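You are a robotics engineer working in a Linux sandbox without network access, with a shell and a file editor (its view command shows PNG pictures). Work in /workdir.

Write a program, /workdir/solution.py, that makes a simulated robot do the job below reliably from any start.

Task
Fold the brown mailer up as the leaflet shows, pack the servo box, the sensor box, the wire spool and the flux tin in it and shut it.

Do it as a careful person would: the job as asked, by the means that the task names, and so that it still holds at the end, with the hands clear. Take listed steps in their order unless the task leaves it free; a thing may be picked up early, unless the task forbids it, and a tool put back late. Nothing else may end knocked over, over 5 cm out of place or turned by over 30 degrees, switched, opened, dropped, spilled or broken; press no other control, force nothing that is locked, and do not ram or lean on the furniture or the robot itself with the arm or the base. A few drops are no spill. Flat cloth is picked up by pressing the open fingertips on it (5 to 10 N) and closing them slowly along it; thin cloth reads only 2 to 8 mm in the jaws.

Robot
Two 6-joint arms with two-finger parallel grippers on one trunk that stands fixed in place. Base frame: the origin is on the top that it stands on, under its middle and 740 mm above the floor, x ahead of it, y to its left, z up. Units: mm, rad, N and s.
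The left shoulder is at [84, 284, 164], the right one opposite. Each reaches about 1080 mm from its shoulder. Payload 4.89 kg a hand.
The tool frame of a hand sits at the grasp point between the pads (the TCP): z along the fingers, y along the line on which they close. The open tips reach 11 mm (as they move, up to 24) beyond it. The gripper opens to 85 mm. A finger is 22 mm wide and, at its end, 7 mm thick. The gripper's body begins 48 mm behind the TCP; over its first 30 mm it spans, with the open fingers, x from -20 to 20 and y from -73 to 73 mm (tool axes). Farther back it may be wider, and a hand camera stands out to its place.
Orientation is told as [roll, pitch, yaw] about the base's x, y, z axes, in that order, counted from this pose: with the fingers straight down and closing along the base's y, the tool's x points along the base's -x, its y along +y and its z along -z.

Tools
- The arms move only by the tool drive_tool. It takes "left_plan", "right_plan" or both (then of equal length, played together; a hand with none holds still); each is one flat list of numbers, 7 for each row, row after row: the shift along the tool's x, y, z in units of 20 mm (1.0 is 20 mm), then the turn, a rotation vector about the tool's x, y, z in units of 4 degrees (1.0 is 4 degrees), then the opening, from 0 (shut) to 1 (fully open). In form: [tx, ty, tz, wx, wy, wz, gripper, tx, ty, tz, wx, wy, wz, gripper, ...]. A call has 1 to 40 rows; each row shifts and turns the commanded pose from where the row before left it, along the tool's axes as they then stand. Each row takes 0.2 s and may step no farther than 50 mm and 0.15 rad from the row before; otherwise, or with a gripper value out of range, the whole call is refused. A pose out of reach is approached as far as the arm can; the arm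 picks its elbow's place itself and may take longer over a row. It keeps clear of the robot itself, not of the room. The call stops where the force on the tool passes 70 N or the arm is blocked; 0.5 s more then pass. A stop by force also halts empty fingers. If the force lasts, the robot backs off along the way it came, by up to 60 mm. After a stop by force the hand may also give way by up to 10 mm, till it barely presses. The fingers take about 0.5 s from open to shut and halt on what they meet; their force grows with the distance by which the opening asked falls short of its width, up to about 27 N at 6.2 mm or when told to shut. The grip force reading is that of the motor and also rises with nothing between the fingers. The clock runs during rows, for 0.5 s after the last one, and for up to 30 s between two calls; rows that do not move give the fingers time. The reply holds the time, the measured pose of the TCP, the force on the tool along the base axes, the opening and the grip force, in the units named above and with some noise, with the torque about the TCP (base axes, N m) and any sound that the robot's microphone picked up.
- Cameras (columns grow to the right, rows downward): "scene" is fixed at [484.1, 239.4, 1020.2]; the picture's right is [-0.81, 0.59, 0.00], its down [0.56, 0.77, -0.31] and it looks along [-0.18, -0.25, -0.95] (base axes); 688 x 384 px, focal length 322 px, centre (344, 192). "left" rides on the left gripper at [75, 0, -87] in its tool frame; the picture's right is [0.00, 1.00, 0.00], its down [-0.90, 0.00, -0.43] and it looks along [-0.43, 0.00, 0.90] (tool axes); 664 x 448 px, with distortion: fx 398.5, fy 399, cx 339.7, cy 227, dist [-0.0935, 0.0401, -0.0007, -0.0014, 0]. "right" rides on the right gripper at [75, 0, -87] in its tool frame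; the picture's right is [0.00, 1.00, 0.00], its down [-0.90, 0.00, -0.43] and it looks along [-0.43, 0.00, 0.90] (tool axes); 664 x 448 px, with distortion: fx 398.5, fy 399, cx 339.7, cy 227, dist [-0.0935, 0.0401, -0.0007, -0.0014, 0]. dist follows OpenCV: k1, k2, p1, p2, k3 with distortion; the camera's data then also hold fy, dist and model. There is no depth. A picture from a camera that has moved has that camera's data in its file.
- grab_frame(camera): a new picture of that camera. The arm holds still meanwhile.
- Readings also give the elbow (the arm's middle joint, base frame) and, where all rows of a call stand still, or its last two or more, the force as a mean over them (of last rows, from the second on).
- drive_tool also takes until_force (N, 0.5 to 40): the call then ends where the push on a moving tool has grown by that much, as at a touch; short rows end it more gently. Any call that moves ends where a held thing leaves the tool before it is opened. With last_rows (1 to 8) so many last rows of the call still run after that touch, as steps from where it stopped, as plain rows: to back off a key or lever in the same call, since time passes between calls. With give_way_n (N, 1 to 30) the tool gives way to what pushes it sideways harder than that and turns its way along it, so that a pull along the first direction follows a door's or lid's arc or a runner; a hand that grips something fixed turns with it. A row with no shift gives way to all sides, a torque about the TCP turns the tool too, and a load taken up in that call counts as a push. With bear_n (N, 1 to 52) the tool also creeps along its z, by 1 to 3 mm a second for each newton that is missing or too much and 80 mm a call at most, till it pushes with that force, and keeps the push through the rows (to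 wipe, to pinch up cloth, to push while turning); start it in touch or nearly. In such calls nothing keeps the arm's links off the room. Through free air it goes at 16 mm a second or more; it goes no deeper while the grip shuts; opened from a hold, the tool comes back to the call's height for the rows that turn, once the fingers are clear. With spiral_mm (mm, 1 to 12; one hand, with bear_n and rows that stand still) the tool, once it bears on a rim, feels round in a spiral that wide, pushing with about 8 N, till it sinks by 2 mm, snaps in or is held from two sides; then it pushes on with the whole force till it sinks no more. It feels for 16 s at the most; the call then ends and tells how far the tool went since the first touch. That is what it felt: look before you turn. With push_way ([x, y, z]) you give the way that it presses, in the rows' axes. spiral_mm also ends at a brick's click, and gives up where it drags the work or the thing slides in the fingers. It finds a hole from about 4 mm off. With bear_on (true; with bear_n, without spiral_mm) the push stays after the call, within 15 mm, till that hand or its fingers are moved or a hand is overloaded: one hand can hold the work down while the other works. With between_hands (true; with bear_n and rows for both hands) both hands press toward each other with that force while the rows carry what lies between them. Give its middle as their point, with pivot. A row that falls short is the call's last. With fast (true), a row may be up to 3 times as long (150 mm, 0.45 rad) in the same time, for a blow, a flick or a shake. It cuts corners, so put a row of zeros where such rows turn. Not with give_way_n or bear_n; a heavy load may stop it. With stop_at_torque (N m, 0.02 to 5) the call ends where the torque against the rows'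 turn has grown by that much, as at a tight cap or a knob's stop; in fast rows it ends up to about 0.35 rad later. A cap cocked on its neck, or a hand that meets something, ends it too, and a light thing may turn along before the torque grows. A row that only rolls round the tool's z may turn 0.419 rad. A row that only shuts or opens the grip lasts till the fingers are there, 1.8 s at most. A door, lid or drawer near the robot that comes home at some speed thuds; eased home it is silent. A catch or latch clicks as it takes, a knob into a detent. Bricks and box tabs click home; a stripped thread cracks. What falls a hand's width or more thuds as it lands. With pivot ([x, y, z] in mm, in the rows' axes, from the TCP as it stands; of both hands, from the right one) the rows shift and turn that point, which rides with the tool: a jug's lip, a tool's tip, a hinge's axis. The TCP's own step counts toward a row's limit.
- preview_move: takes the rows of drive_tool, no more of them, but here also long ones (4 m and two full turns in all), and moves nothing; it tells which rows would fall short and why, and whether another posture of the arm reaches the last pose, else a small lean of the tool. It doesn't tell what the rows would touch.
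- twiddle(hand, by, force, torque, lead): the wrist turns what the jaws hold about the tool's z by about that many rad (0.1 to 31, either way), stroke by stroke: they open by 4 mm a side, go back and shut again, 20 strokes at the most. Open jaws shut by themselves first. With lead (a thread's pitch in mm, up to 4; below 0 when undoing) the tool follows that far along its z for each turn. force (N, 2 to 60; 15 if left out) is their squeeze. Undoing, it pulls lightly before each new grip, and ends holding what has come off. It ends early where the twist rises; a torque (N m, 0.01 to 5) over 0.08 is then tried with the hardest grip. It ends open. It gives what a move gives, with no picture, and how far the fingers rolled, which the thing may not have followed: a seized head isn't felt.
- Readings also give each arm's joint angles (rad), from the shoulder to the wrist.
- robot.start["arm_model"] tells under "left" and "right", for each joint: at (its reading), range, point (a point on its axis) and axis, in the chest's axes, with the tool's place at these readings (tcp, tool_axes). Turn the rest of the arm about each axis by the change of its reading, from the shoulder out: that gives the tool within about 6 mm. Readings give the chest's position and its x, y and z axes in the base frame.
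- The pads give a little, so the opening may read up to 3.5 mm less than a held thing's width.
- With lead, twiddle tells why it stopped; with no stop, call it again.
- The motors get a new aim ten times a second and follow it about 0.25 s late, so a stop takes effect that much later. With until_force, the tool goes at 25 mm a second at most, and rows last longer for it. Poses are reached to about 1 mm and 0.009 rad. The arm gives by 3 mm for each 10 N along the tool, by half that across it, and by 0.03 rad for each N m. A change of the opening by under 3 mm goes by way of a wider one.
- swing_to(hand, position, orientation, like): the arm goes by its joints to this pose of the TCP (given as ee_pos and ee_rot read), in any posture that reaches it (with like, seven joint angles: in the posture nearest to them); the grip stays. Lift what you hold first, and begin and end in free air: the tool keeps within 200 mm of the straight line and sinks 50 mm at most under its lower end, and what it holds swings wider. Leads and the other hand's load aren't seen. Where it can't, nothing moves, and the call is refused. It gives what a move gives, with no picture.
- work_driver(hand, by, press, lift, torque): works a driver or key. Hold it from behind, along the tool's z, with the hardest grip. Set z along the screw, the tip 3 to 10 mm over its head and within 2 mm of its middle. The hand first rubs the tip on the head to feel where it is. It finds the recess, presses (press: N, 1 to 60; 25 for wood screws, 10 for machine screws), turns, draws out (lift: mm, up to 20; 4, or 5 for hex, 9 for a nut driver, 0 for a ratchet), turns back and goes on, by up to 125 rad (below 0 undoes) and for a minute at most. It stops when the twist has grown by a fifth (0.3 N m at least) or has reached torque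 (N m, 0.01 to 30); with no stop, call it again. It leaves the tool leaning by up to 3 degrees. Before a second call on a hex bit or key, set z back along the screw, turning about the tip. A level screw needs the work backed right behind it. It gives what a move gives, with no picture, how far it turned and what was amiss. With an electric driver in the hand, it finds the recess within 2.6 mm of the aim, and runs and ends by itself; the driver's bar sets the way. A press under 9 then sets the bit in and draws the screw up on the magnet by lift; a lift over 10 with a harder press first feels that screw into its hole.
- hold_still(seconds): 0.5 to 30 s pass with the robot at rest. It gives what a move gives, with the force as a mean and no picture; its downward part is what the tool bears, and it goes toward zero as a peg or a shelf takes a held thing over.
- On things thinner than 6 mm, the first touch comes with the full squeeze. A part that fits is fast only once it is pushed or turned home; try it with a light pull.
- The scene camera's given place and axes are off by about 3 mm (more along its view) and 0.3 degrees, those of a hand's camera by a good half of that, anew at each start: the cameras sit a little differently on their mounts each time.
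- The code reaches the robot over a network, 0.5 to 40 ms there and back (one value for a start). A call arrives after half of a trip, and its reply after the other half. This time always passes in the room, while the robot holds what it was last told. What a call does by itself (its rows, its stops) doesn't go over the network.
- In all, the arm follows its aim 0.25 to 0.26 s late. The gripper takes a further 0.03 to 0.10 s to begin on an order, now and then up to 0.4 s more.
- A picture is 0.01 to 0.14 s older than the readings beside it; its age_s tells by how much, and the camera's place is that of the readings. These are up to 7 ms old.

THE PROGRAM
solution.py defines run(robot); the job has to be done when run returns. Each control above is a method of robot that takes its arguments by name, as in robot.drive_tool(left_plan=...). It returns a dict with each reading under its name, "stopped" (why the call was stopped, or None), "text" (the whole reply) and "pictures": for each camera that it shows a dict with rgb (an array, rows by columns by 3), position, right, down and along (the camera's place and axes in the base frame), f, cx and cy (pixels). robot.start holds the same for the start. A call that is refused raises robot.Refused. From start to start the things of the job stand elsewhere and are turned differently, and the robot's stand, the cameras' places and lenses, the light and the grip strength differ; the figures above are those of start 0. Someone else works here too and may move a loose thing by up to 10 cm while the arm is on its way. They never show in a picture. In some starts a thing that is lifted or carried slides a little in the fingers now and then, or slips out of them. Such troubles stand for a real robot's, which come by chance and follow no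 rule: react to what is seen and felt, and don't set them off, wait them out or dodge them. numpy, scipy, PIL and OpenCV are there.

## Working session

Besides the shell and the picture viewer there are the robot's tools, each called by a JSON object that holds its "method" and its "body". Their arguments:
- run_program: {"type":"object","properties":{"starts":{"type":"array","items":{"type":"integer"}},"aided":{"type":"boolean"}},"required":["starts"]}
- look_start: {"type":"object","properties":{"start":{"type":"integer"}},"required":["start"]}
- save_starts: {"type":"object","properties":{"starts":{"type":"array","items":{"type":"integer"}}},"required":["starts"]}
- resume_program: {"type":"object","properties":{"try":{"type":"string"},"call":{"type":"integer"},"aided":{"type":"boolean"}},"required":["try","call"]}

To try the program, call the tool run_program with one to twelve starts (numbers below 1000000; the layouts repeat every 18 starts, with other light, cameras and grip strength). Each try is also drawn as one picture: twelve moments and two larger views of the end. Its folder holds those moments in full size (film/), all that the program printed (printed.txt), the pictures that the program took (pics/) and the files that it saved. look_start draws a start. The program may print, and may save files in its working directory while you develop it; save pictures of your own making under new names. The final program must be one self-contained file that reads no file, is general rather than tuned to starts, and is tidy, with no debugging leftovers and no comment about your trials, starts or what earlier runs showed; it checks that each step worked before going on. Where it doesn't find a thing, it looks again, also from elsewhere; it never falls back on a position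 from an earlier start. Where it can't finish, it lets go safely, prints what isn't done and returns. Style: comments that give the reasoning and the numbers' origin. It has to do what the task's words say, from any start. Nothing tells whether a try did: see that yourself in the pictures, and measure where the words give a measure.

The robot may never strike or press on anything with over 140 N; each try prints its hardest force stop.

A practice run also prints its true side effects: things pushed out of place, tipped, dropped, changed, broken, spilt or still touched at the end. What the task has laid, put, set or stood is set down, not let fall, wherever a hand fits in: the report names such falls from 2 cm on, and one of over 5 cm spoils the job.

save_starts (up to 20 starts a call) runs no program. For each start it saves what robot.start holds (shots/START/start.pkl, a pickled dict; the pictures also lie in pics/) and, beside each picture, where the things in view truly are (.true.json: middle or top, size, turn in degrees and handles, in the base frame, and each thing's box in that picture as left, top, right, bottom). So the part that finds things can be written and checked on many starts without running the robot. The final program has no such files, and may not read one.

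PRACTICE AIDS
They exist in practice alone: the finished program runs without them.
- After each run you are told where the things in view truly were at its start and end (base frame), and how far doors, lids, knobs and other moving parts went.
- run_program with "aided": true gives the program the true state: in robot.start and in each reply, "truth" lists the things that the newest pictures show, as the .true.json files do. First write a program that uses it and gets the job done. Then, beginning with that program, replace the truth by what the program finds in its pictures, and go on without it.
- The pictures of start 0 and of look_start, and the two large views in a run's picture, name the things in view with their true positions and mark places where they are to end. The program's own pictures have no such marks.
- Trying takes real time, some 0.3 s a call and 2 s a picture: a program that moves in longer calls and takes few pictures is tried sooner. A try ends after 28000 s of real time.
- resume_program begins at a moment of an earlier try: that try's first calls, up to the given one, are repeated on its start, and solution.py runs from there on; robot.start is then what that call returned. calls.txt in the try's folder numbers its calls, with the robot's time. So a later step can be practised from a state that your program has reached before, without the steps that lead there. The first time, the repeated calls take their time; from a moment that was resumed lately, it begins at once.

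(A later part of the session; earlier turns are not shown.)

View /workdir/pics/leaf11.png

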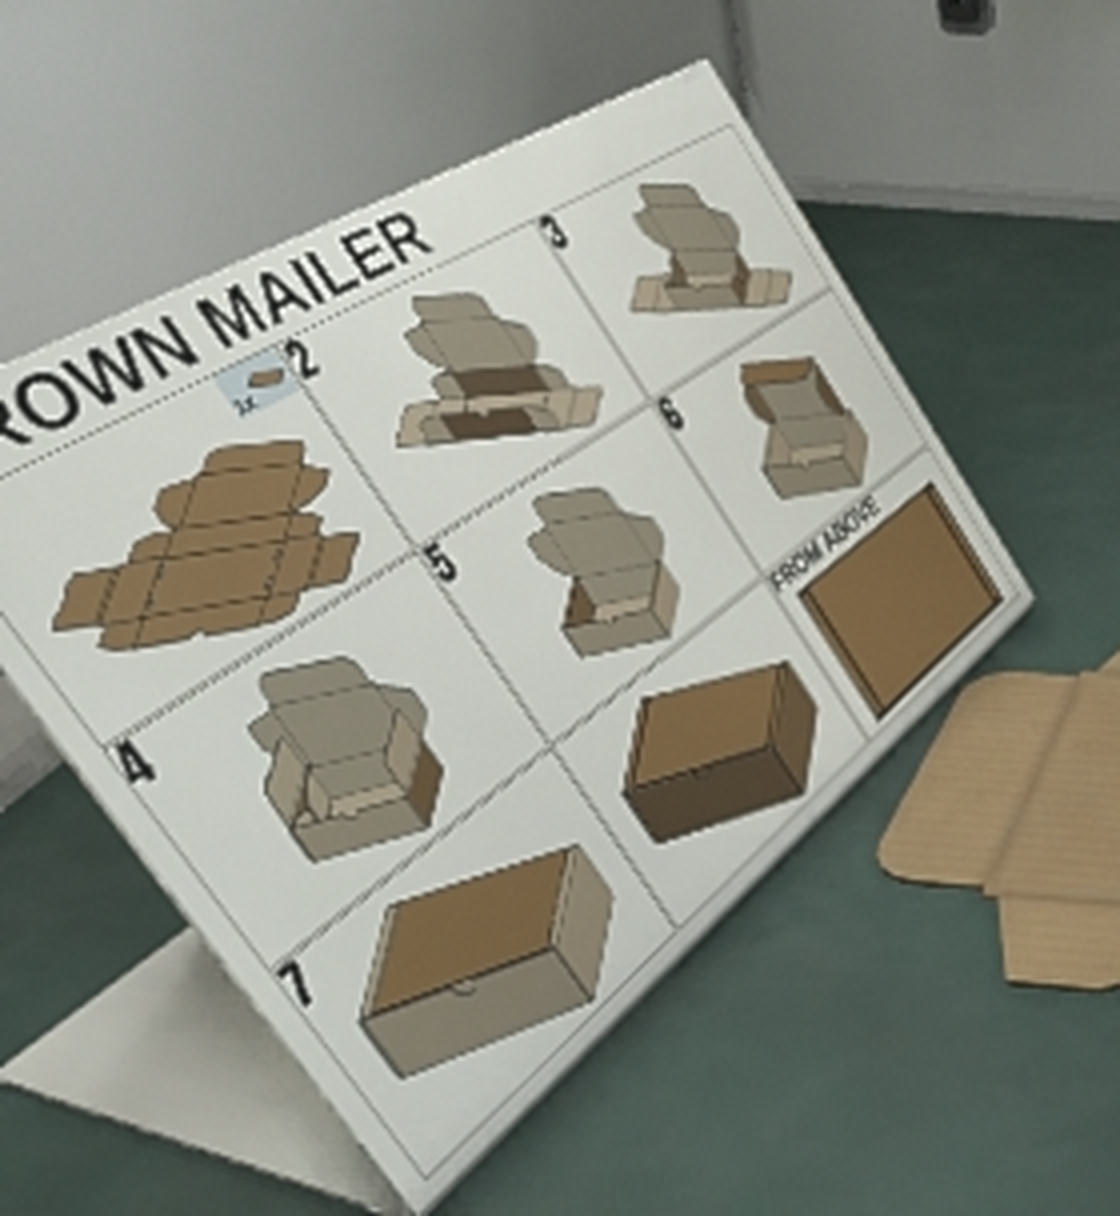

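View /workdir/pics/m5.png

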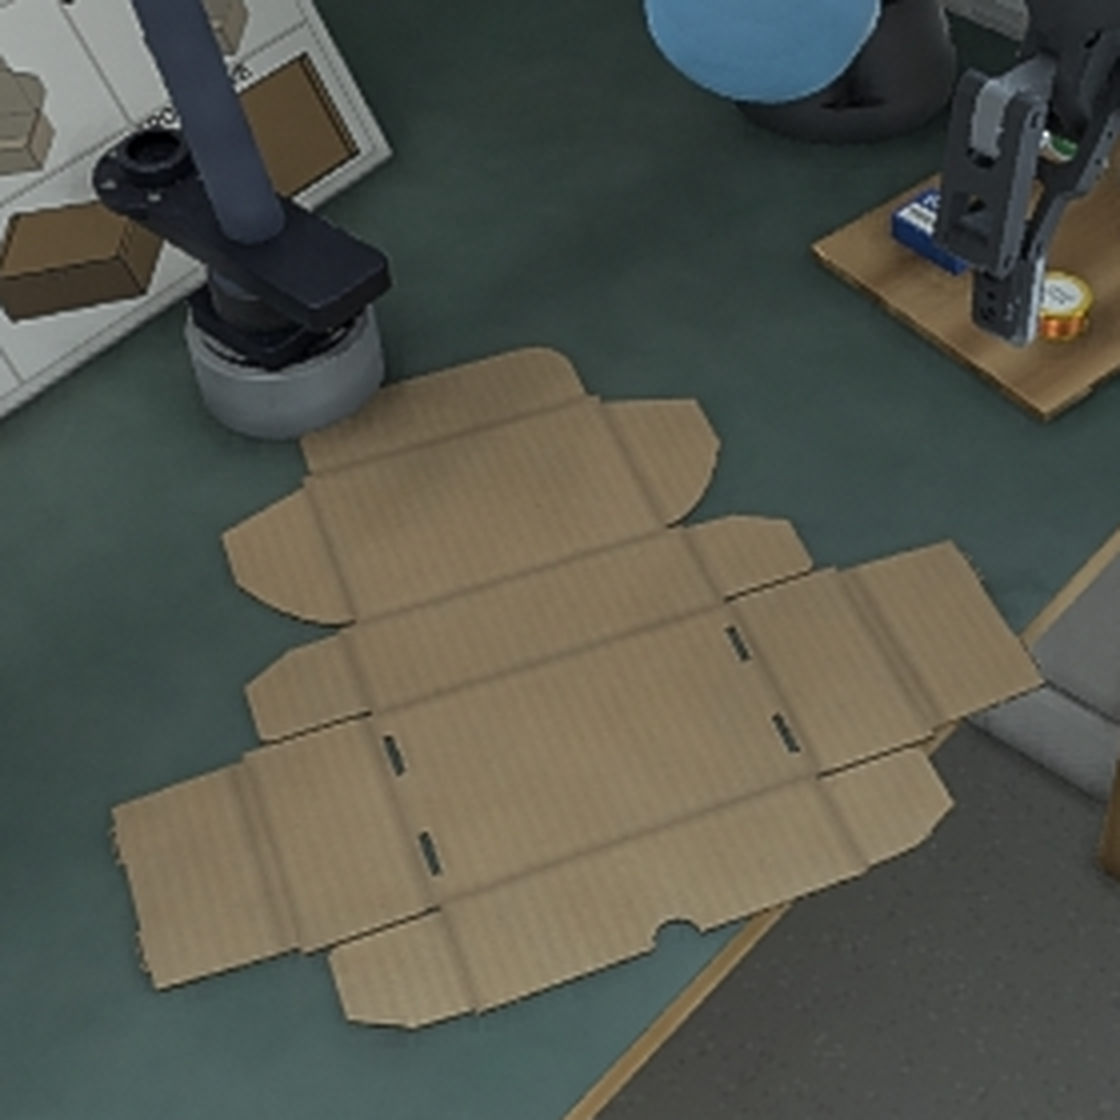

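```bash
cd /workdir; cat > tri.py <<'E'
import json,numpy as np
def ray(s,u,v):
    c=json.load(open(f'shots/{s}/pics/000_scene.json'))
    d=np.array(c['along'])+np.array(c['right'])*(u-c['cx'])/c['f']+np.array(c['down'])*(v-c['cy'])/c['f']
    return np.array(c['position']),d/np.linalg.norm(d)
def tri(obs):
    A=np.zeros((3,3));b=np.zeros(3)
    R=[ray(*o) for o in obs]
    for p,d in R:
        M=np.eye(3)-np.outer(d,d);A+=M;b+=M@p
    x=np.linalg.solve(A,b)
    return x.round(0),[round(np.linalg.norm(np.cross(x-p,d))) for p,d in R]
# grey disc centre
print(tri([(5,221,152),(2,432,540-384),(7,408-0,1352-1152),(8,873-688,1400-1152),(14,210,1033-768),(16,405,1480-1152),(10,894-688,265)]))
# pole foot
print(tri([(5,213,118),(2,447,520-384),(16,428,1440-1152),(14,205,995-768),(10,888-688,240)]))
E
python3 tri.py
python3 -c "
from PIL import Image
W=Image.new('RGB',(1500,1000))
for i,(s,u,v) in enumerate([(14,210,250),(16,420,300),(8,185,230),(11,450,220),(7,415,180),(15,175,240)]):
    W.paste(Image.open(f'shots/{s}/pics/000_scene.png').crop((u-62,v-62,u+63,v+63)).resize((500,500),Image.LANCZOS),((i%3)*500,(i//3)*500))
W.save('pics/mast.png')"
```

```text
(array([-2.,  6., 15.]), [11, 6, 8, 2, 8, 4, 6])
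(array([-15.,   3., 110.]), [10, 23, 21, 6, 5])
```

View /workdir/pics/mast.png

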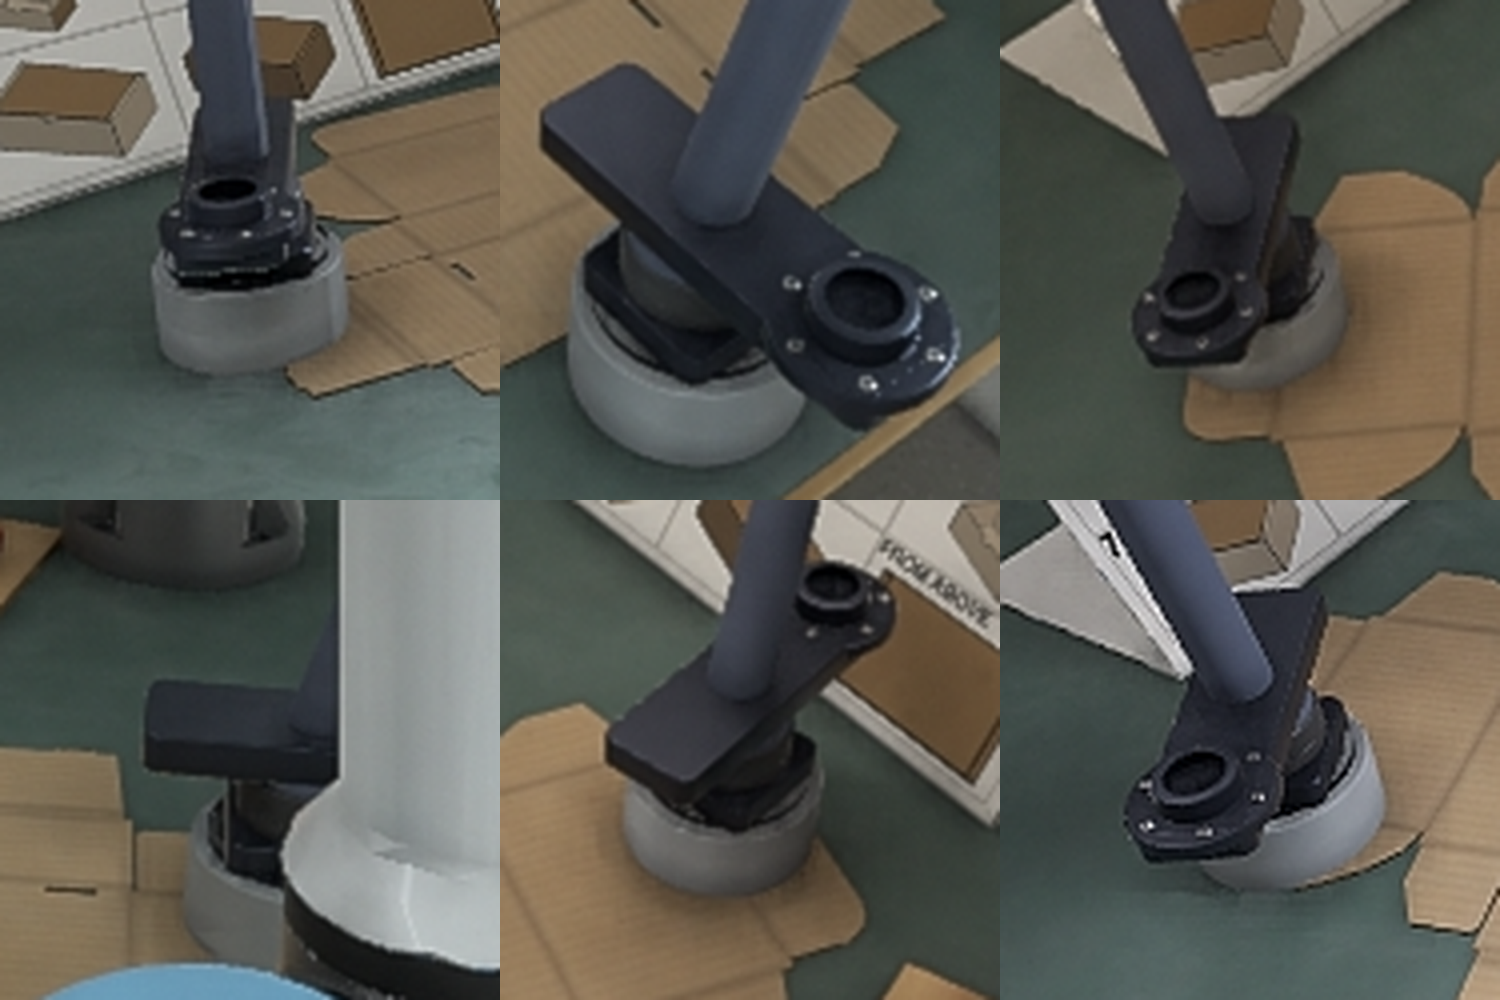

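```bash
cd /workdir; cat > geo.py <<'E'
import json,numpy as np,collections
acc=collections.defaultdict(list)
for s in [0,1,2,3,5,6,7,8,9,10,11,12,14,15,16,17]:
    T={}
    for c in ['scene','left','right']:
        for t in json.load(open(f'shots/{s}/pics/000_{c}.true.json'))['things']: T[t['name']]=t
    m=T['brown mailer'];c=np.array(m['centre'])
    # yaw from the parts
    a=np.radians(m['yaw'])
    R=np.array([[np.cos(a),-np.sin(a),0],[np.sin(a),np.cos(a),0],[0,0,1]])
    print(s,'mast in mailer frame',(R.T@(-c)).round(0)[:2],'Lbase',(R.T@(np.array([60,420,0])-c)).round(0)[:2],'Rbase',(R.T@(np.array([60,-420,0])-c)).round(0)[:2],'board',(R.T@(np.array(T['servo box']['centre'])+np.array(T['flux tin']['centre'])-2*c)/2).round(0)[:2],'leaflet',(R.T@(np.array(T['mailer leaflet']['centre'])-c)).round(0)[:2] if 'mailer leaflet' in T else None)
    for n,t in T.items():
        if n.startswith('brown mailer '):
            for k in ['centre','top','pivot']:
                if k in t: acc[n,k].append(R.T@(np.array(t[k])-c))
            if 'handles' in t: acc[n,'handle'].append(R.T@(np.array(t['handles'][0])-c))
            if 'axis' in t: acc[n,'axis'].append(R.T@np.array(t['axis'])); acc[n,'so'].append(t['shut_open'])
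for k in sorted(acc): print(k,np.mean(acc[k],0).round(1),len(acc[k]))
E
python3 geo.py
```

```text
0 mast in mailer frame [ -5. 318.] Lbase [414. 384.] Rbase [-389.  138.] board [320. 194.] leaflet None
1 mast in mailer frame [-159.  151.] Lbase [-370.  519.] Rbase [ 147. -143.] board [471. -11.] leaflet [ 97. 420.]
2 mast in mailer frame [181. 306.] Lbase [592. 202.] Rbase [-243.  290.] board [455.  37.] leaflet None
3 mast in mailer frame [225. 219.] Lbase [558. -43.] Rbase [-169.  377.] board [ 324. -114.] leaflet None
5 mast in mailer frame [-67. 307.] Lbase [332. 451.] Rbase [-409.   56.] board [368. 279.] leaflet None
6 mast in mailer frame [ 11. 231.] Lbase [426. 318.] Rbase [-363.   31.] board [408. 169.] leaflet None
7 mast in mailer frame [-18. 230.] Lbase [381. 375.] Rbase [-361.  -20.] board [216. 208.] leaflet None
8 mast in mailer frame [  8. 237.] Lbase [104. 650.] Rbase [  31. -186.] board [ 330. -366.] leaflet [376. 232.]
9 mast in mailer frame [-16. 290.] Lbase [368. 468.] Rbase [-336.   11.] board [187. 316.] leaflet None
10 mast in mailer frame [-99. 171.] Lbase [-215.  579.] Rbase [ 127. -189.] board [507. -87.] leaflet [186. 370.]
11 mast in mailer frame [  73. -130.] Lbase [-343.  -48.] Rbase [496. -92.] board [410. 151.] leaflet [-43. 405.]
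12 mast in mailer frame [206.  95.] Lbase [ 505. -205.] Rbase [-166.  300.] board [ 295. -297.] leaflet None
14 mast in mailer frame [-209.   36.] Lbase [-565.  268.] Rbase [197. -87.] board [470. 122.] leaflet [-98. 382.]
15 mast in mailer frame [-88. 190.] Lbase [-146.  610.] Rbase [  86. -197.] board [ 501. -246.] leaflet [234. 345.]
16 mast in mailer frame [ -23. -152.] Lbase [-447. -136.] Rbase [388. -49.] board [314. 108.] leaflet [-200.  359.]
17 mast in mailer frame [128. 230.] Lbase [524.  77.] Rbase [-295.  266.] board [371. -35.] leaflet None
('brown mailer back wall', 'axis') [ 1. -0.  0.] 11
('brown mailer back wall', 'centre') [-0.  85.7  0. ] 11
('brown mailer back wall', 'pivot') [ 0.2 56.4  0. ] 11
('brown mailer back wall', 'so') [90.  0.] 11
('brown mailer front wall', 'axis') [-1.  0.  0.] 9
('brown mailer front wall', 'centre') [ -0.1 -85.2   0. ] 9
('brown mailer front wall', 'pivot') [  0.1 -56.3   0. ] 9
('brown mailer front wall', 'so') [90.  0.] 9
('brown mailer inside', 'top') [-0.1  4.1  1. ] 15
('brown mailer left back ear', 'axis') [0. 1. 0.] 2
('brown mailer left back ear', 'centre') [-114.4   84.5    0. ] 2
('brown mailer left back ear', 'handle') [-134.    80.9    0. ] 2
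('brown mailer left back ear', 'pivot') [-89.3  86.9   0. ] 2
('brown mailer left back ear', 'so') [90.  0.] 2
('brown mailer left front ear', 'axis') [0. 1. 0.] 8
('brown mailer left front ear', 'centre') [-114.9  -84.     0. ] 8
('brown mailer left front ear', 'handle') [-134.6  -79.9    0. ] 8
('brown mailer left front ear', 'pivot') [-90.  -85.7   0. ] 8
('brown mailer left front ear', 'so') [90.  0.] 8
('brown mailer left inner wall', 'axis') [0. 1. 0.] 1
('brown mailer left inner wall', 'centre') [-187.    -0.6    0. ] 1
('brown mailer left inner wall', 'handle') [-2.078e+02  1.000e-01  0.000e+00] 1
('brown mailer left inner wall', 'pivot') [-158.6    0.6    0. ] 1
('brown mailer left inner wall', 'so') [90.  0.] 1
('brown mailer left lid wing', 'axis') [0. 1. 0.] 3
('brown mailer left lid wing', 'centre') [-102.7  170.9    0. ] 3
('brown mailer left lid wing', 'handle') [-123.   182.4    0. ] 3
('brown mailer left lid wing', 'pivot') [-81.8 167.9   0. ] 3
('brown mailer left lid wing', 'so') [90.  0.] 3
('brown mailer left outer wall', 'axis') [0. 1. 0.] 4
('brown mailer left outer wall', 'centre') [-122.4    0.3    0. ] 4
('brown mailer left outer wall', 'pivot') [-93.2   0.3   0. ] 4
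('brown mailer left outer wall', 'so') [90.  0.] 4
('brown mailer left wall top', 'axis') [0. 1. 0.] 3
('brown mailer left wall top', 'centre') [-154.9    0.5    0. ] 3
('brown mailer left wall top', 'pivot') [-151.3    0.3    0. ] 3
('brown mailer left wall top', 'so') [90.  0.] 3
('brown mailer lid', 'axis') [1. 0. 0.] 7
('brown mailer lid', 'centre') [-1.000e-01  1.693e+02  0.000e+00] 7
('brown mailer lid', 'pivot') [ -0.2 114.4   0. ] 7
('brown mailer lid', 'so') [90.  0.] 7
('brown mailer right back ear', 'axis') [ 0. -1.  0.] 11
('brown mailer right back ear', 'centre') [114.9  84.2   0. ] 11
('brown mailer right back ear', 'handle') [134.5  80.2   0. ] 11
('brown mailer right back ear', 'pivot') [90.  86.4  0. ] 11
('brown mailer right back ear', 'so') [90.  0.] 11
('brown mailer right front ear', 'axis') [-0. -1.  0.] 10
('brown mailer right front ear', 'centre') [114.7 -84.2   0. ] 10
('brown mailer right front ear', 'handle') [134.5 -80.3   0. ] 10
('brown mailer right front ear', 'pivot') [ 90.  -86.1   0. ] 10
('brown mailer right front ear', 'so') [90.  0.] 10
('brown mailer right inner wall', 'axis') [-0. -1.  0.] 12
('brown mailer right inner wall', 'centre') [186.8  -0.2   0. ] 12
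('brown mailer right inner wall', 'handle') [ 2.076e+02 -1.000e-01  0.000e+00] 12
('brown mailer right inner wall', 'pivot') [158.2   0.    0. ] 12
('brown mailer right inner wall', 'so') [90.  0.] 12
('brown mailer right lid wing', 'axis') [ 0. -1.  0.] 9
('brown mailer right lid wing', 'centre') [103.1 170.5   0. ] 9
('brown mailer right lid wing', 'handle') [122.9 182.1   0. ] 9
('brown mailer right lid wing', 'pivot') [ 82. 168.   0.] 9
('brown mailer right lid wing', 'so') [90.  0.] 9
('brown mailer right outer wall', 'axis') [ 0. -1.  0.] 12
('brown mailer right outer wall', 'centre') [ 1.225e+02 -1.000e-01  0.000e+00] 12
('brown mailer right outer wall', 'pivot') [93.2  0.2  0. ] 12
('brown mailer right outer wall', 'so') [90.  0.] 12
('brown mailer right wall top', 'axis') [ 0. -1.  0.] 12
('brown mailer right wall top', 'centre') [154.8  -0.    0. ] 12
('brown mailer right wall top', 'pivot') [1.513e+02 1.000e-01 0.000e+00] 12
('brown mailer right wall top', 'so') [90.  0.] 12
('brown mailer tuck flap', 'axis') [ 1. -0.  0.] 6
('brown mailer tuck flap', 'centre') [-1.000e-01  2.495e+02  0.000e+00] 6
('brown mailer tuck flap', 'handle') [  0.  267.3   0. ] 6
('brown mailer tuck flap', 'pivot') [-1.000e-01  2.241e+02  0.000e+00] 6
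('brown mailer tuck flap', 'so') [90.  0.] 6
```

```bash
mkdir -p /workdir/dev; cd /workdir; cat > dev/base0.py <<'E'
import numpy as np, json, pickle, time
from scipy.spatial.transform import Rotation as Rot
R0=np.diag([-1.,1.,-1.])
def rot_of(rpy): return Rot.from_euler('xyz',rpy).as_matrix()@R0
def rpy_of(R): return Rot.from_matrix(R@R0.T).as_euler('xyz')
def RV(v): return Rot.from_rotvec(v).as_matrix()
class Bot:
    def __init__(s,robot):
        s.r=robot; s.last=robot.start; s.grip={h:min(1,s.last[h+'_gripper_width']/85) for h in('left','right')}
    def pose(s,h): return np.array(s.last[h+'_ee_pos'],float),rot_of(s.last[h+'_ee_rot'])
    def rows(s,h,way,step=40,turn=.12):
        p,R=s.pose(h); out=[]; g=s.grip[h]
        for w in way:
            q,Q=np.array(w[0],float),w[1]
            if len(w)>2 and w[2] is not None: g=w[2]
            rv=Rot.from_matrix(R.T@Q).as_rotvec()
            n=int(max(1,np.ceil(np.linalg.norm(q-p)/step),np.ceil(np.linalg.norm(rv)/turn)))
            d=(q-p)/n
            for i in range(n):
                out.append(list(R.T@d/20)+list(np.degrees(rv/n)/4)+[g]); R=R@RV(rv/n)
            p=q
        s.grip[h]=g
        return out
    def go(s,h,way,step=40,turn=.12,**k):
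        rows=s.rows(h,way,step,turn)
        for i in range(0,len(rows),40):
            s.last=s.r.drive_tool(**{h+'_plan':[float(x) for r in rows[i:i+40] for x in r]},**k)
            if s.last['stopped']: break
        l=s.last
        print(h,'t',l['time'],'pos',l[h+'_ee_pos'],'rot',l[h+'_ee_rot'],'F',l[h+'_force'],'w',l[h+'_gripper_width'],'stop',l['stopped'])
        return l
E
cat > dev/e1.py <<'E'
def run(robot):
    b=Bot(robot)
    print(robot.start.keys())
    T={t['name']:t for t in robot.start['truth']}
    c=np.array(T['brown mailer']['centre']);a=np.radians(T['brown mailer']['yaw'])
    M=RV([0,0,a])
    t0=time.time()
    l=b.go('right',[(c+M@[0,70,420]+[60,0,0],rot_of([0,.44,0]))])
    print(time.time()-t0, l['text'], l.keys(), l.get('pictures',{}).keys())
    r=robot.grab_frame(camera='right'); print(r['text'],r.keys())
    for t in r['truth']: print(t)
    l=b.go('right',[(c+M@[100,0,160]+[30,0,0],rot_of([0,.44,0]))])
    r=robot.grab_frame(camera='right')
    l=b.go('right',[(c+M@[0,160,180]+[30,0,0],rot_of([0,.44,0]))])
    r=robot.grab_frame(camera='right')
    l=b.go('left',[([330,200,250],rot_of([-1.2,0,0]))])
    r=robot.grab_frame(camera='left')
    r=robot.grab_frame(camera='scene')
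    print(robot.preview_move(right_plan=[0,5,0,0,0,0,1]*5)['text'])
E
cat dev/base0.py dev/e1.py > solution.py
```

```text
(no output)
```

{"method": "run_program", "body": {"starts": [2], "aided": true}}

```text
start 2: the program ran to its end; ended at 9 s after 10 calls; force stops 0; side effects: none; picture: runs/002_start2/film.png
truly, at the start (base frame, mm): brown mailer middle [323.0, -148.0, 2.0], turned 96.0 degrees; servo box middle [182.0, 310.0, 17.0], turned -95.0 degrees; brown mailer inside top [319.0, -149.0, 3.0], turned 96.0 degrees; sensor box middle [282.0, 203.0, 17.0], turned -105.0 degrees; wire spool middle [168.0, 221.0, 17.0], turned -99.0 degrees; flux tin middle [296.0, 292.0, 17.0], turned -79.0 degrees; packing board middle [234.0, 256.0, 4.0], turned -99.0 degrees; brown mailer right front ear middle [395.0, -26.0, 2.0], turned to -0.0 degrees (shut 90.0, open 0.0); brown mailer front wall middle [408.0, -140.0, 2.0], turned to -0.0 degrees (shut 90.0, open 0.0); brown mailer left front ear middle [418.0, -254.0, 2.0], turned to -0.0 degrees (shut 90.0, open 0.0); brown mailer right outer wall middle [311.0, -26.0, 2.0], turned to -0.0 degrees (shut 90.0, open 0.0); brown mailer right wall top middle [308.0, 6.0, 2.0], turned to 0.0 degrees (shut 90.0, open 0.0); brown mailer right inner wall middle [305.0, 38.0, 2.0], turned to 0.0 degrees (shut 90.0, open 0.0); brown mailer left outer wall middle [335.0, -270.0, 2.0], turned to -0.0 degrees (shut 90.0, open 0.0); brown mailer left wall top middle [338.0, -302.0, 2.0], turned to 0.0 degrees (shut 90.0, open 0.0); brown mailer right back ear middle [228.0, -42.0, 2.0], turned to 0.0 degrees (shut 90.0, open 0.0)
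truly, at the end (base frame, mm): brown mailer middle [323.0, -148.0, 2.0], turned 96.0 degrees; brown mailer inside top [319.0, -149.0, 3.0], turned 96.0 degrees; sensor box middle [282.0, 203.0, 17.0], turned -105.0 degrees; flux tin middle [296.0, 292.0, 17.0], turned -79.0 degrees; brown mailer lid middle [154.0, -165.0, 2.0], turned to -0.0 degrees (shut 90.0, open 0.0); brown mailer back wall middle [238.0, -157.0, 2.0], turned to -0.0 degrees (shut 90.0, open 0.0); brown mailer left lid wing middle [163.0, -268.0, 2.0], turned to 0.0 degrees (shut 90.0, open 0.0); brown mailer right lid wing middle [143.0, -62.0, 2.0], turned to 0.0 degrees (shut 90.0, open 0.0); brown mailer left back ear middle [250.0, -271.0, 2.0], turned to 0.0 degrees (shut 90.0, open 0.0); brown mailer tuck flap middle [74.0, -173.0, 2.0], turned to -0.0 degrees (shut 90.0, open 0.0); brown mailer right back ear middle [228.0, -42.0, 2.0], turned to 0.0 degrees (shut 90.0, open 0.0); brown mailer left outer wall middle [335.0, -270.0, 2.0], turned to -0.0 degrees (shut 90.0, open 0.0); brown mailer right outer wall middle [311.0, -26.0, 2.0], turned to -0.0 degrees (shut 90.0, open 0.0); brown mailer left wall top middle [338.0, -302.0, 2.0], turned to 0.0 degrees (shut 90.0, open 0.0); brown mailer right wall top middle [308.0, 6.0, 2.0], turned to 0.0 degrees (shut 90.0, open 0.0); packing board middle [234.0, 256.0, 4.0], turned -99.0 degrees
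truly, parts that move: brown mailer right front ear turns from 90 (shut) to 0 (open) degrees: -0 at the start, -0 to -0 on the way, -0 at the end; brown mailer front wall turns from 90 (shut) to 0 (open) degrees: -0 at the start, -0 to -0 on the way, -0 at the end; brown mailer left front ear turns from 90 (shut) to 0 (open) degrees: -0 at the start, -0 to -0 on the way, -0 at the end; brown mailer right outer wall turns from 90 (shut) to 0 (open) degrees: -0 at the start, -0 to -0 on the way, -0 at the end; brown mailer right wall top turns from 90 (shut) to 0 (open) degrees: 0 at the start, 0 to 0 on the way, 0 at the end; brown mailer right inner wall turns from 90 (shut) to 0 (open) degrees: 0 at the start, 0 to 0 on the way, 0 at the end; brown mailer left outer wall turns from 90 (shut) to 0 (open) degrees: -0 at the start, -0 to -0 on the way, -0 at the end; brown mailer left wall top turns from 90 (shut) to 0 (open) degrees: 0 at the start, 0 to 0 on the way, 0 at the end
: 'packing board', 'centre': [234.0, 256.0, 4.0], 'size': [190.0, 240.0, 8.0], 'yaw': -99.0, 'tilt': 0, 'foot_top_z': [0.0, 8.0]}
{'name': 'brown mailer right inner wall', 'centre': [305.0, 38.0, 2.0], 'handles': [[303.0, 58.0, 2.0]], 'moves': 'turns', 'axis': [1.0, 0.1, 0.0], 'pivot': [307.0, 9.0, 2.0], 'now': 0.0, 'shut_open': [90.0, 0.0]}
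{'name': 'brown mailer back wall', 'centre': [238.0, -157.0, 2.0], 'moves': 'turns', 'axis': [-0.1, 1.0, 0.0], 'pivot': [267.0, -154.0, 2.0], 'now': -0.0, 'shut_open': [90.0, 0.0]}
{'name': 'brown mailer front wall', 'centre': [408.0, -140.0, 2.0], 'moves': 'turns', 'axis': [0.1, -1.0, 0.0], 'pivot': [379.0, -143.0, 2.0], 'now': -0.0, 'shut_open': [90.0, 0.0]}
{'name': 'brown mailer right wall top', 'centre': [308.0, 6.0, 2.0], 'moves': 'turns', 'axis': [1.0, 0.1, 0.0], 'pivot': [308.0, 2.0, 2.0], 'now': 0.0, 'shut_open': [90.0, 0.0]}
{'name': 'brown mailer left outer wall', 'centre': [335.0, -270.0, 2.0], 'moves': 'turns', 'axis': [-1.0, -0.1, 0.0], 'pivot': [332.0, -241.0, 2.0], 'now': -0.0, 'shut_open': [90.0, 0.0]}
{'name': 'brown mailer left back ear', 'centre': [250.0, -271.0, 2.0], 'handles': [[256.0, -290.0, 2.0]], 'moves': 'turns', 'axis': [-1.0, -0.1, 0.0], 'pivot': [246.0, -246.0, 2.0], 'now': 0.0, 'shut_open': [90.0, 0.0]}
{'name': 'brown mailer right outer wall', 'centre': [311.0, -26.0, 2.0], 'moves': 'turns', 'axis': [1.0, 0.1, 0.0], 'pivot': [314.0, -55.0, 2.0], 'now': -0.0, 'shut_open': [90.0, 0.0]}
{'name': 'brown mailer left front ear', 'centre': [418.0, -254.0, 2.0], 'handles': [[416.0, -274.0, 2.0]], 'moves': 'turns', 'axis': [-1.0, -0.1, 0.0], 'pivot': [417.0, -229.0, 2.0], 'now': -0.0, 'shut_open': [90.0, 0.0]}
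{'name': 'brown mailer right back ear', 'centre': [228.0, -42.0, 2.0], 'handles': [[230.0, -22.0, 2.0]], 'moves': 'turns', 'axis': [1.0, 0.1, 0.0], 'pivot': [228.0, -67.0, 2.0], 'now': 0.0, 'shut_open': [90.0, 0.0]}
right t 4.4 pos [338.4, -47.1, 161.3] rot [-0.003, 0.45, 0.007] F [-1.0, 0.4, 0.1] w 85.1 stop None
right t 6.0 pos [194.6, -165.5, 183.5] rot [0.005, 0.433, -0.003] F [1.5, -0.5, 0.4] w 85.1 stop None
left t 9.3 pos [330.0, 225.1, 264.3] rot [-0.855, -0.01, -0.009] F [-0.6, -0.1, 1.1] w 85.2 stop stopped in row 9 (left hand): the arm was blocked (forearm on something outside); the commanded pose is now the measured one
right hand would fall short: row 4, 5 (row 4: the arm would meet the other arm; short by 40.0 mm and 0.0 rad; no clear posture reaches the last pose from here)
```

```bash
cd /workdir; ls -R runs/002_start2; cat runs/002_start2/calls.txt; head -c 3500 runs/002_start2/printed.txt
```

```text
runs/002_start2:
calls.txt
film
film.png
pics
printed.txt
solution.py

runs/002_start2/film:
00_0s.png
01_0s.png
02_6s.png
03_6s.png
04_6s.png
05_6s.png
06_9s.png
07_9s.png
08_9s.png
09_9s.png
10_9s.png
11_9s.png

runs/002_start2/pics:
000_left.json
000_left.png
000_right.json
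000_right.png
000_scene.json
000_scene.png
002_right.json
002_right.png
004_right.json
004_right.png
007_right.json
007_right.png
009_left.json
009_left.png
010_scene.json
010_scene.png
1 2.2 s drive_tool
2 2.2 s grab_frame
3 4.4 s drive_tool
4 4.4 s grab_frame
5 6.0 s drive_tool
6 6.0 s grab_frame
7 9.3 s drive_tool
8 9.4 s grab_frame
9 9.4 s grab_frame
10 9.4 s preview_move
dict_keys(['stopped', 'text', 'time', 'left_ee_pos', 'left_ee_rot', 'left_force', 'left_torque', 'left_gripper_width', 'left_grip_force', 'left_joint angles', 'left_elbow', 'right_ee_pos', 'right_ee_rot', 'right_force', 'right_torque', 'right_gripper_width', 'right_grip_force', 'right_joint angles', 'right_elbow', 'chest position', 'chest axes', 'truth', 'pictures', 'arm_model'])
right t 2.2 pos [314.0, -156.7, 422.5] rot [0.002, 0.429, -0.004] F [0.3, -0.2, 0.4] w 85.1 stop None
1.9043266773223877 time: 2.2
left_ee_pos: [337.1, 334.0, 287.9]
left_ee_rot: [0.0, 0.0, 0.0]
left_force: [-0.1, -0.2, 0.8]
left_torque: [0.02, -0.02, -0.02]
left_gripper_width: 85.2
left_grip_force: 0.1
left_joint angles: [-0.18, -0.585, 0.0, 2.126, 1.541, 1.571, -0.18]
left_elbow: [-171.8, 371.6, 518.5]
right_ee_pos: [314.0, -156.7, 422.5]
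right_ee_rot: [0.002, 0.429, -0.004]
right_force: [0.3, -0.2, 0.4]
right_torque: [0.01, -0.02, -0.01]
right_gripper_width: 85.1
right_grip_force: 0.1
right_joint angles: [0.328, -0.12, 0.0, 1.443, 0.915, 1.433, 0.304]
right_elbow: [11.0, -431.0, 584.5]
right joints allow a turn about the tool's z of: [2.618, -3.316]
chest position: [-0.1, 0.0, 163.9]
chest axes: [[1.0, 0.0, 0.0], [0.0, 1.0, 0.0], [0.0, 0.0, 1.0]] dict_keys(['stopped', 'text', 'time', 'left_ee_pos', 'left_ee_rot', 'left_force', 'left_torque', 'left_gripper_width', 'left_grip_force', 'left_joint angles', 'left_elbow', 'right_ee_pos', 'right_ee_rot', 'right_force', 'right_torque', 'right_gripper_width', 'right_grip_force', 'right_joint angles', 'right_elbow', "right joints allow a turn about the tool's z of", 'chest position', 'chest axes', 'truth', 'pictures']) dict_keys([])
taken dict_keys(['stopped', 'text', 'taken', 'truth', 'pictures'])
{'name': 'brown mailer', 'centre': [323.0, -148.0, 2.0], 'size': [186.0, 113.0, 3.0], 'yaw': 96.0, 'tilt': 0, 'foot_top_z': [0.0, 3.0]}
{'name': 'servo box', 'centre': [182.0, 310.0, 17.0], 'size': [52.0, 36.0, 18.0], 'yaw': -95.0, 'tilt': 0, 'foot_top_z': [8.0, 26.0]}
{'name': 'brown mailer inside', 'top': [319.0, -149.0, 3.0], 'size': [142.0, 86.0], 'yaw': 96.0}
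{'name': 'sensor box', 'centre': [282.0, 203.0, 17.0], 'size': [50.0, 34.0, 17.0], 'yaw': -105.0, 'tilt': 0, 'foot_top_z': [8.0, 25.0]}
{'name': 'wire spool', 'centre': [168.0, 221.0, 17.0], 'size': [38.0, 38.0, 18.0], 'yaw': -99.0, 'tilt': 0, 'foot_top_z': [8.0, 26.0]}
{'name': 'flux tin', 'centre': [296.0, 292.0, 17.0], 'size': [39.0, 39.0, 17.0], 'yaw': -79.0, 'tilt': 0, 'foot_top_z': [8.0, 25.0]}
{'name': 'packing board', 'centre': [234.0, 256.0, 4.0], 'size': [190.0, 240.0, 8.0], 'yaw': -99.0, 'tilt': 0, 'foot_top_z': [0.0, 8.0]}
{'name': 'brown mailer right inner wall', 'centre': [305.0, 38.0, 2.0], 'handles': [[303.0, 58.0, 2.0]], 'moves': 'turns', 'axis': [1.0, 0.1, 0.0], 'pivot': [307.0, 9.0, 2.0], 'now': 0.0, 'shut_open': [90.0, 0.0]}
{'name': 'brown mailer back wall', 'centre': [238.0, -157.0, 2.0], 'moves': 'turns', 'axis': [-0.1, 1.0, 0.0], 'pivot': [267.0, -154.0, 2.0], 'now': -0.0, 'shut_open': [90.0, 0.0]}
{'name': 'brown mailer front wall', 'centre': [408.0, -140.0, 2.0], 'moves': 'turns', 'axis': [0.1, -1.0, 0.0], 'pivot': [379.0, -143.0, 2.0], 'now': -0.0, 'shut_open': [90.0, 0.0]}
{'name': 'brown mailer right wall top', 'centre': [308.0, 6.0, 2.0], 'moves': 'turns', 'axis': [1.0, 0.1, 0.0], 'pivot': [308.0, 2.0, 2.0], 'now': 0.0, 'shut_open': [90.0, 0.0]}
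{'name': 'brown mailer left outer wall', 'centre': [335.0, -270.0, 2.0], 'moves': 'turns',
```

View /workdir/runs/002_start2/film.png

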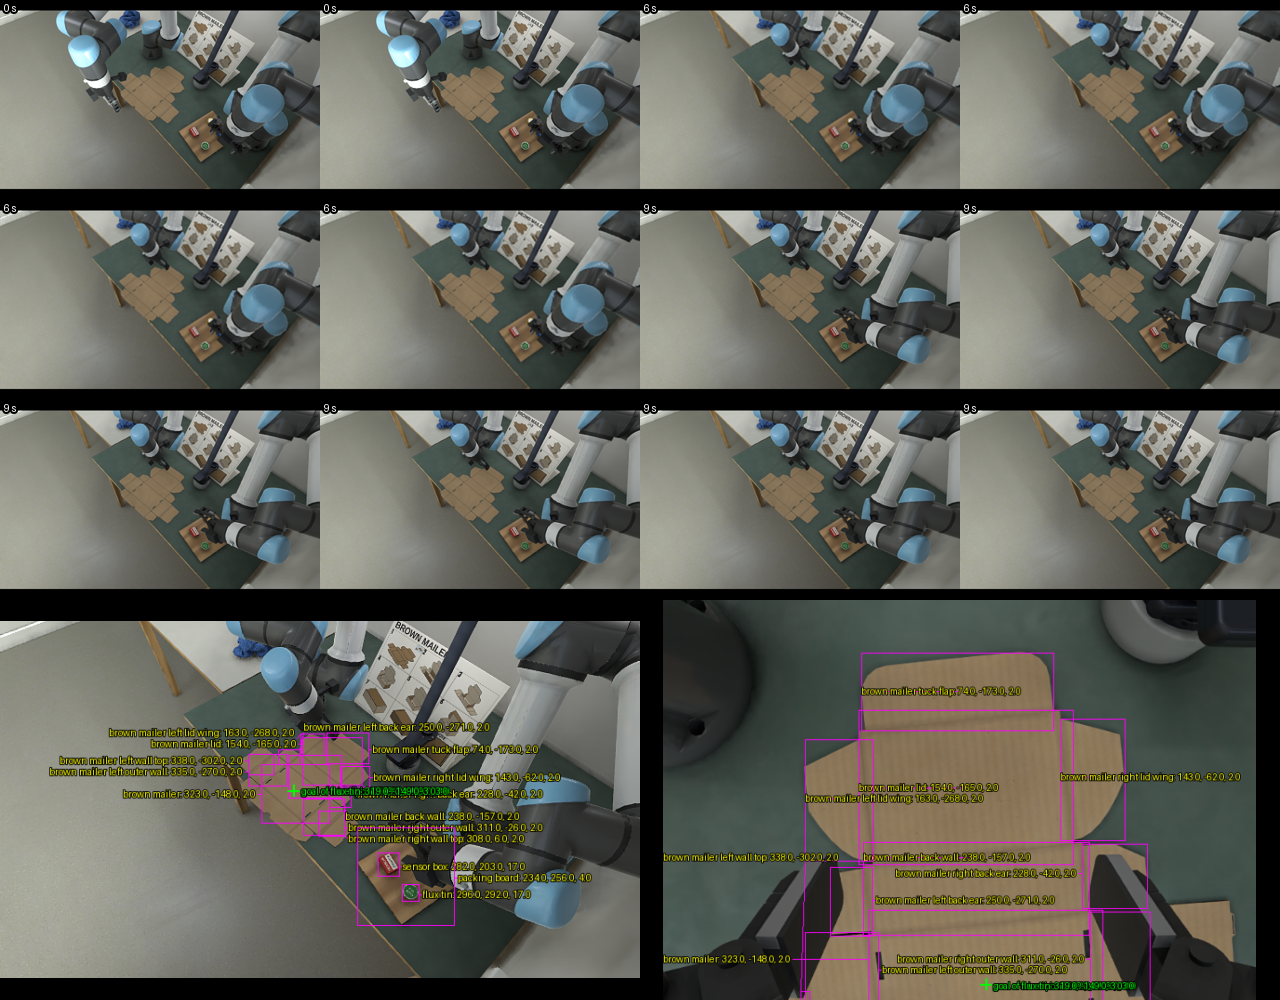

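View /workdir/runs/002_start2/pics/002_right.png

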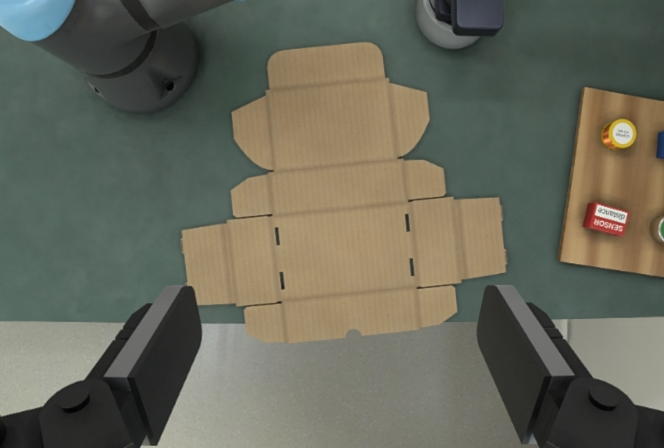

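View /workdir/runs/002_start2/pics/004_right.png

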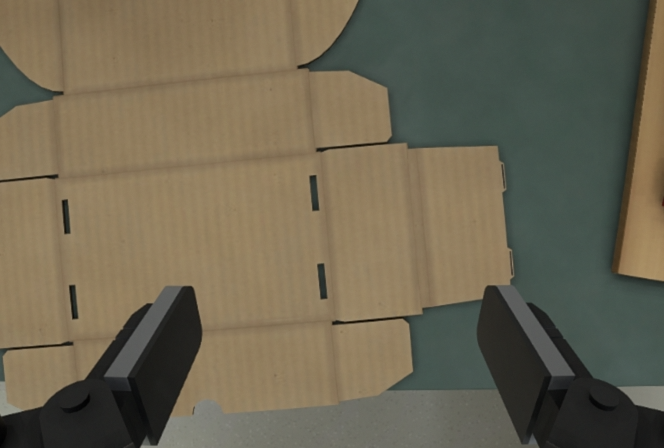

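View /workdir/runs/002_start2/pics/009_left.png

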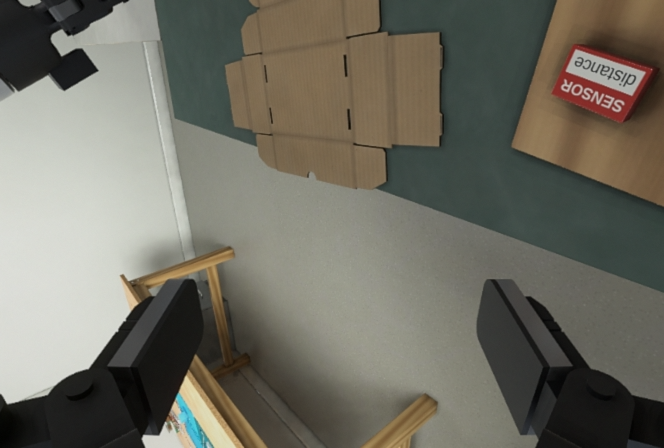

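```bash
cd /workdir; cat > dev/viz.py <<'E'
import json,numpy as np,cv2
from PIL import Image
def load(p):
    c=json.load(open(p+'.json')); c['rgb']=np.array(Image.open(p+'.png').convert('RGB')); return c
def project(c,P):
    P=np.asarray(P,float); d=P-np.array(c['position'])
    z=d@np.array(c['along']); x=d@np.array(c['right'])/z; y=d@np.array(c['down'])/z
    bad=z<1
    if 'dist' in c:
        k1,k2,p1,p2,k3=c['dist']; r=x*x+y*y; bad=bad|(r>1.6); f=1+k1*r+k2*r*r+k3*r**3
        x,y=x*f+2*p1*x*y+p2*(r+2*x*x),y*f+p1*(r+2*y*y)+2*p2*x*y
    uv=np.stack([c['cx']+c['f']*x,c['cy']+c.get('fy',c['f'])*y],-1)
    uv[bad]=-1000
    return uv
def rect(c,O,U,V,ur,vr,res):
    u=np.arange(ur[0],ur[1],res); v=np.arange(vr[1],vr[0],-res)
    P=np.array(O,float)+u[None,:,None]*np.array(U)+v[:,None,None]*np.array(V)
    uv=project(c,P).astype(np.float32)
    return cv2.remap(c['rgb'],uv[...,0]-.5,uv[...,1]-.5,cv2.INTER_CUBIC)
def grid(im,ur,vr,res,step,col=(255,255,0)):
    im=im.copy(); o=im.copy()
    for u in np.arange(np.ceil(ur[0]/step)*step,ur[1],step):
        x=int(round((u-ur[0])/res)); cv2.line(o,(x,0),(x,im.shape[0]),col,1); cv2.putText(im,str(int(u)),(x+1,10),0,.35,col)
    for v in np.arange(np.ceil(vr[0]/step)*step,vr[1],step):
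        y=int(round((vr[1]-v)/res)); cv2.line(o,(0,y),(im.shape[1],y),col,1); cv2.putText(im,str(int(v)),(0,y-1),0,.35,col)
    return cv2.addWeighted(im,.75,o,.25,0)
E
cat > dev/v1.py <<'E'
import sys; sys.path.insert(0,'dev')
from viz import *
ids=[0,1,2,3,5,6,7,8,9,10,11,12,14,15,16,17]
ims=[]
for s in ids:
    c=load(f'shots/{s}/pics/000_scene')
    im=rect(c,[0,0,0],[1,0,0],[0,1,0],(-700,900),(-1000,900),4)
    im=grid(im,(-700,900),(-1000,900),4,200); cv2.putText(im,str(s),(330,40),0,1,(255,0,0),2); ims.append(im)
Image.fromarray(np.vstack([np.hstack(ims[i*4:i*4+4]) for i in range(2)])).save('pics/lay0.png')
Image.fromarray(np.vstack([np.hstack(ims[i*4:i*4+4]) for i in range(2,4)])).save('pics/lay1.png')
a=np.radians(96.3);U=[np.cos(a),np.sin(a),0];V=[-np.sin(a),np.cos(a),0]
c=load('runs/002_start2/pics/004_right')
i1=grid(rect(c,[323,-148,3],U,V,(-20,230),(-130,130),.25),(-20,230),(-130,130),.25,10)
Image.fromarray(i1).save('pics/o1.png')
c=load('runs/002_start2/pics/007_right')
i1=grid(rect(c,[323,-148,3],U,V,(-140,150),(40,290),.25),(-140,150),(40,290),.25,10)
Image.fromarray(i1).save('pics/o2.png')
E
python3 dev/v1.py
```

```text
(no output)
```

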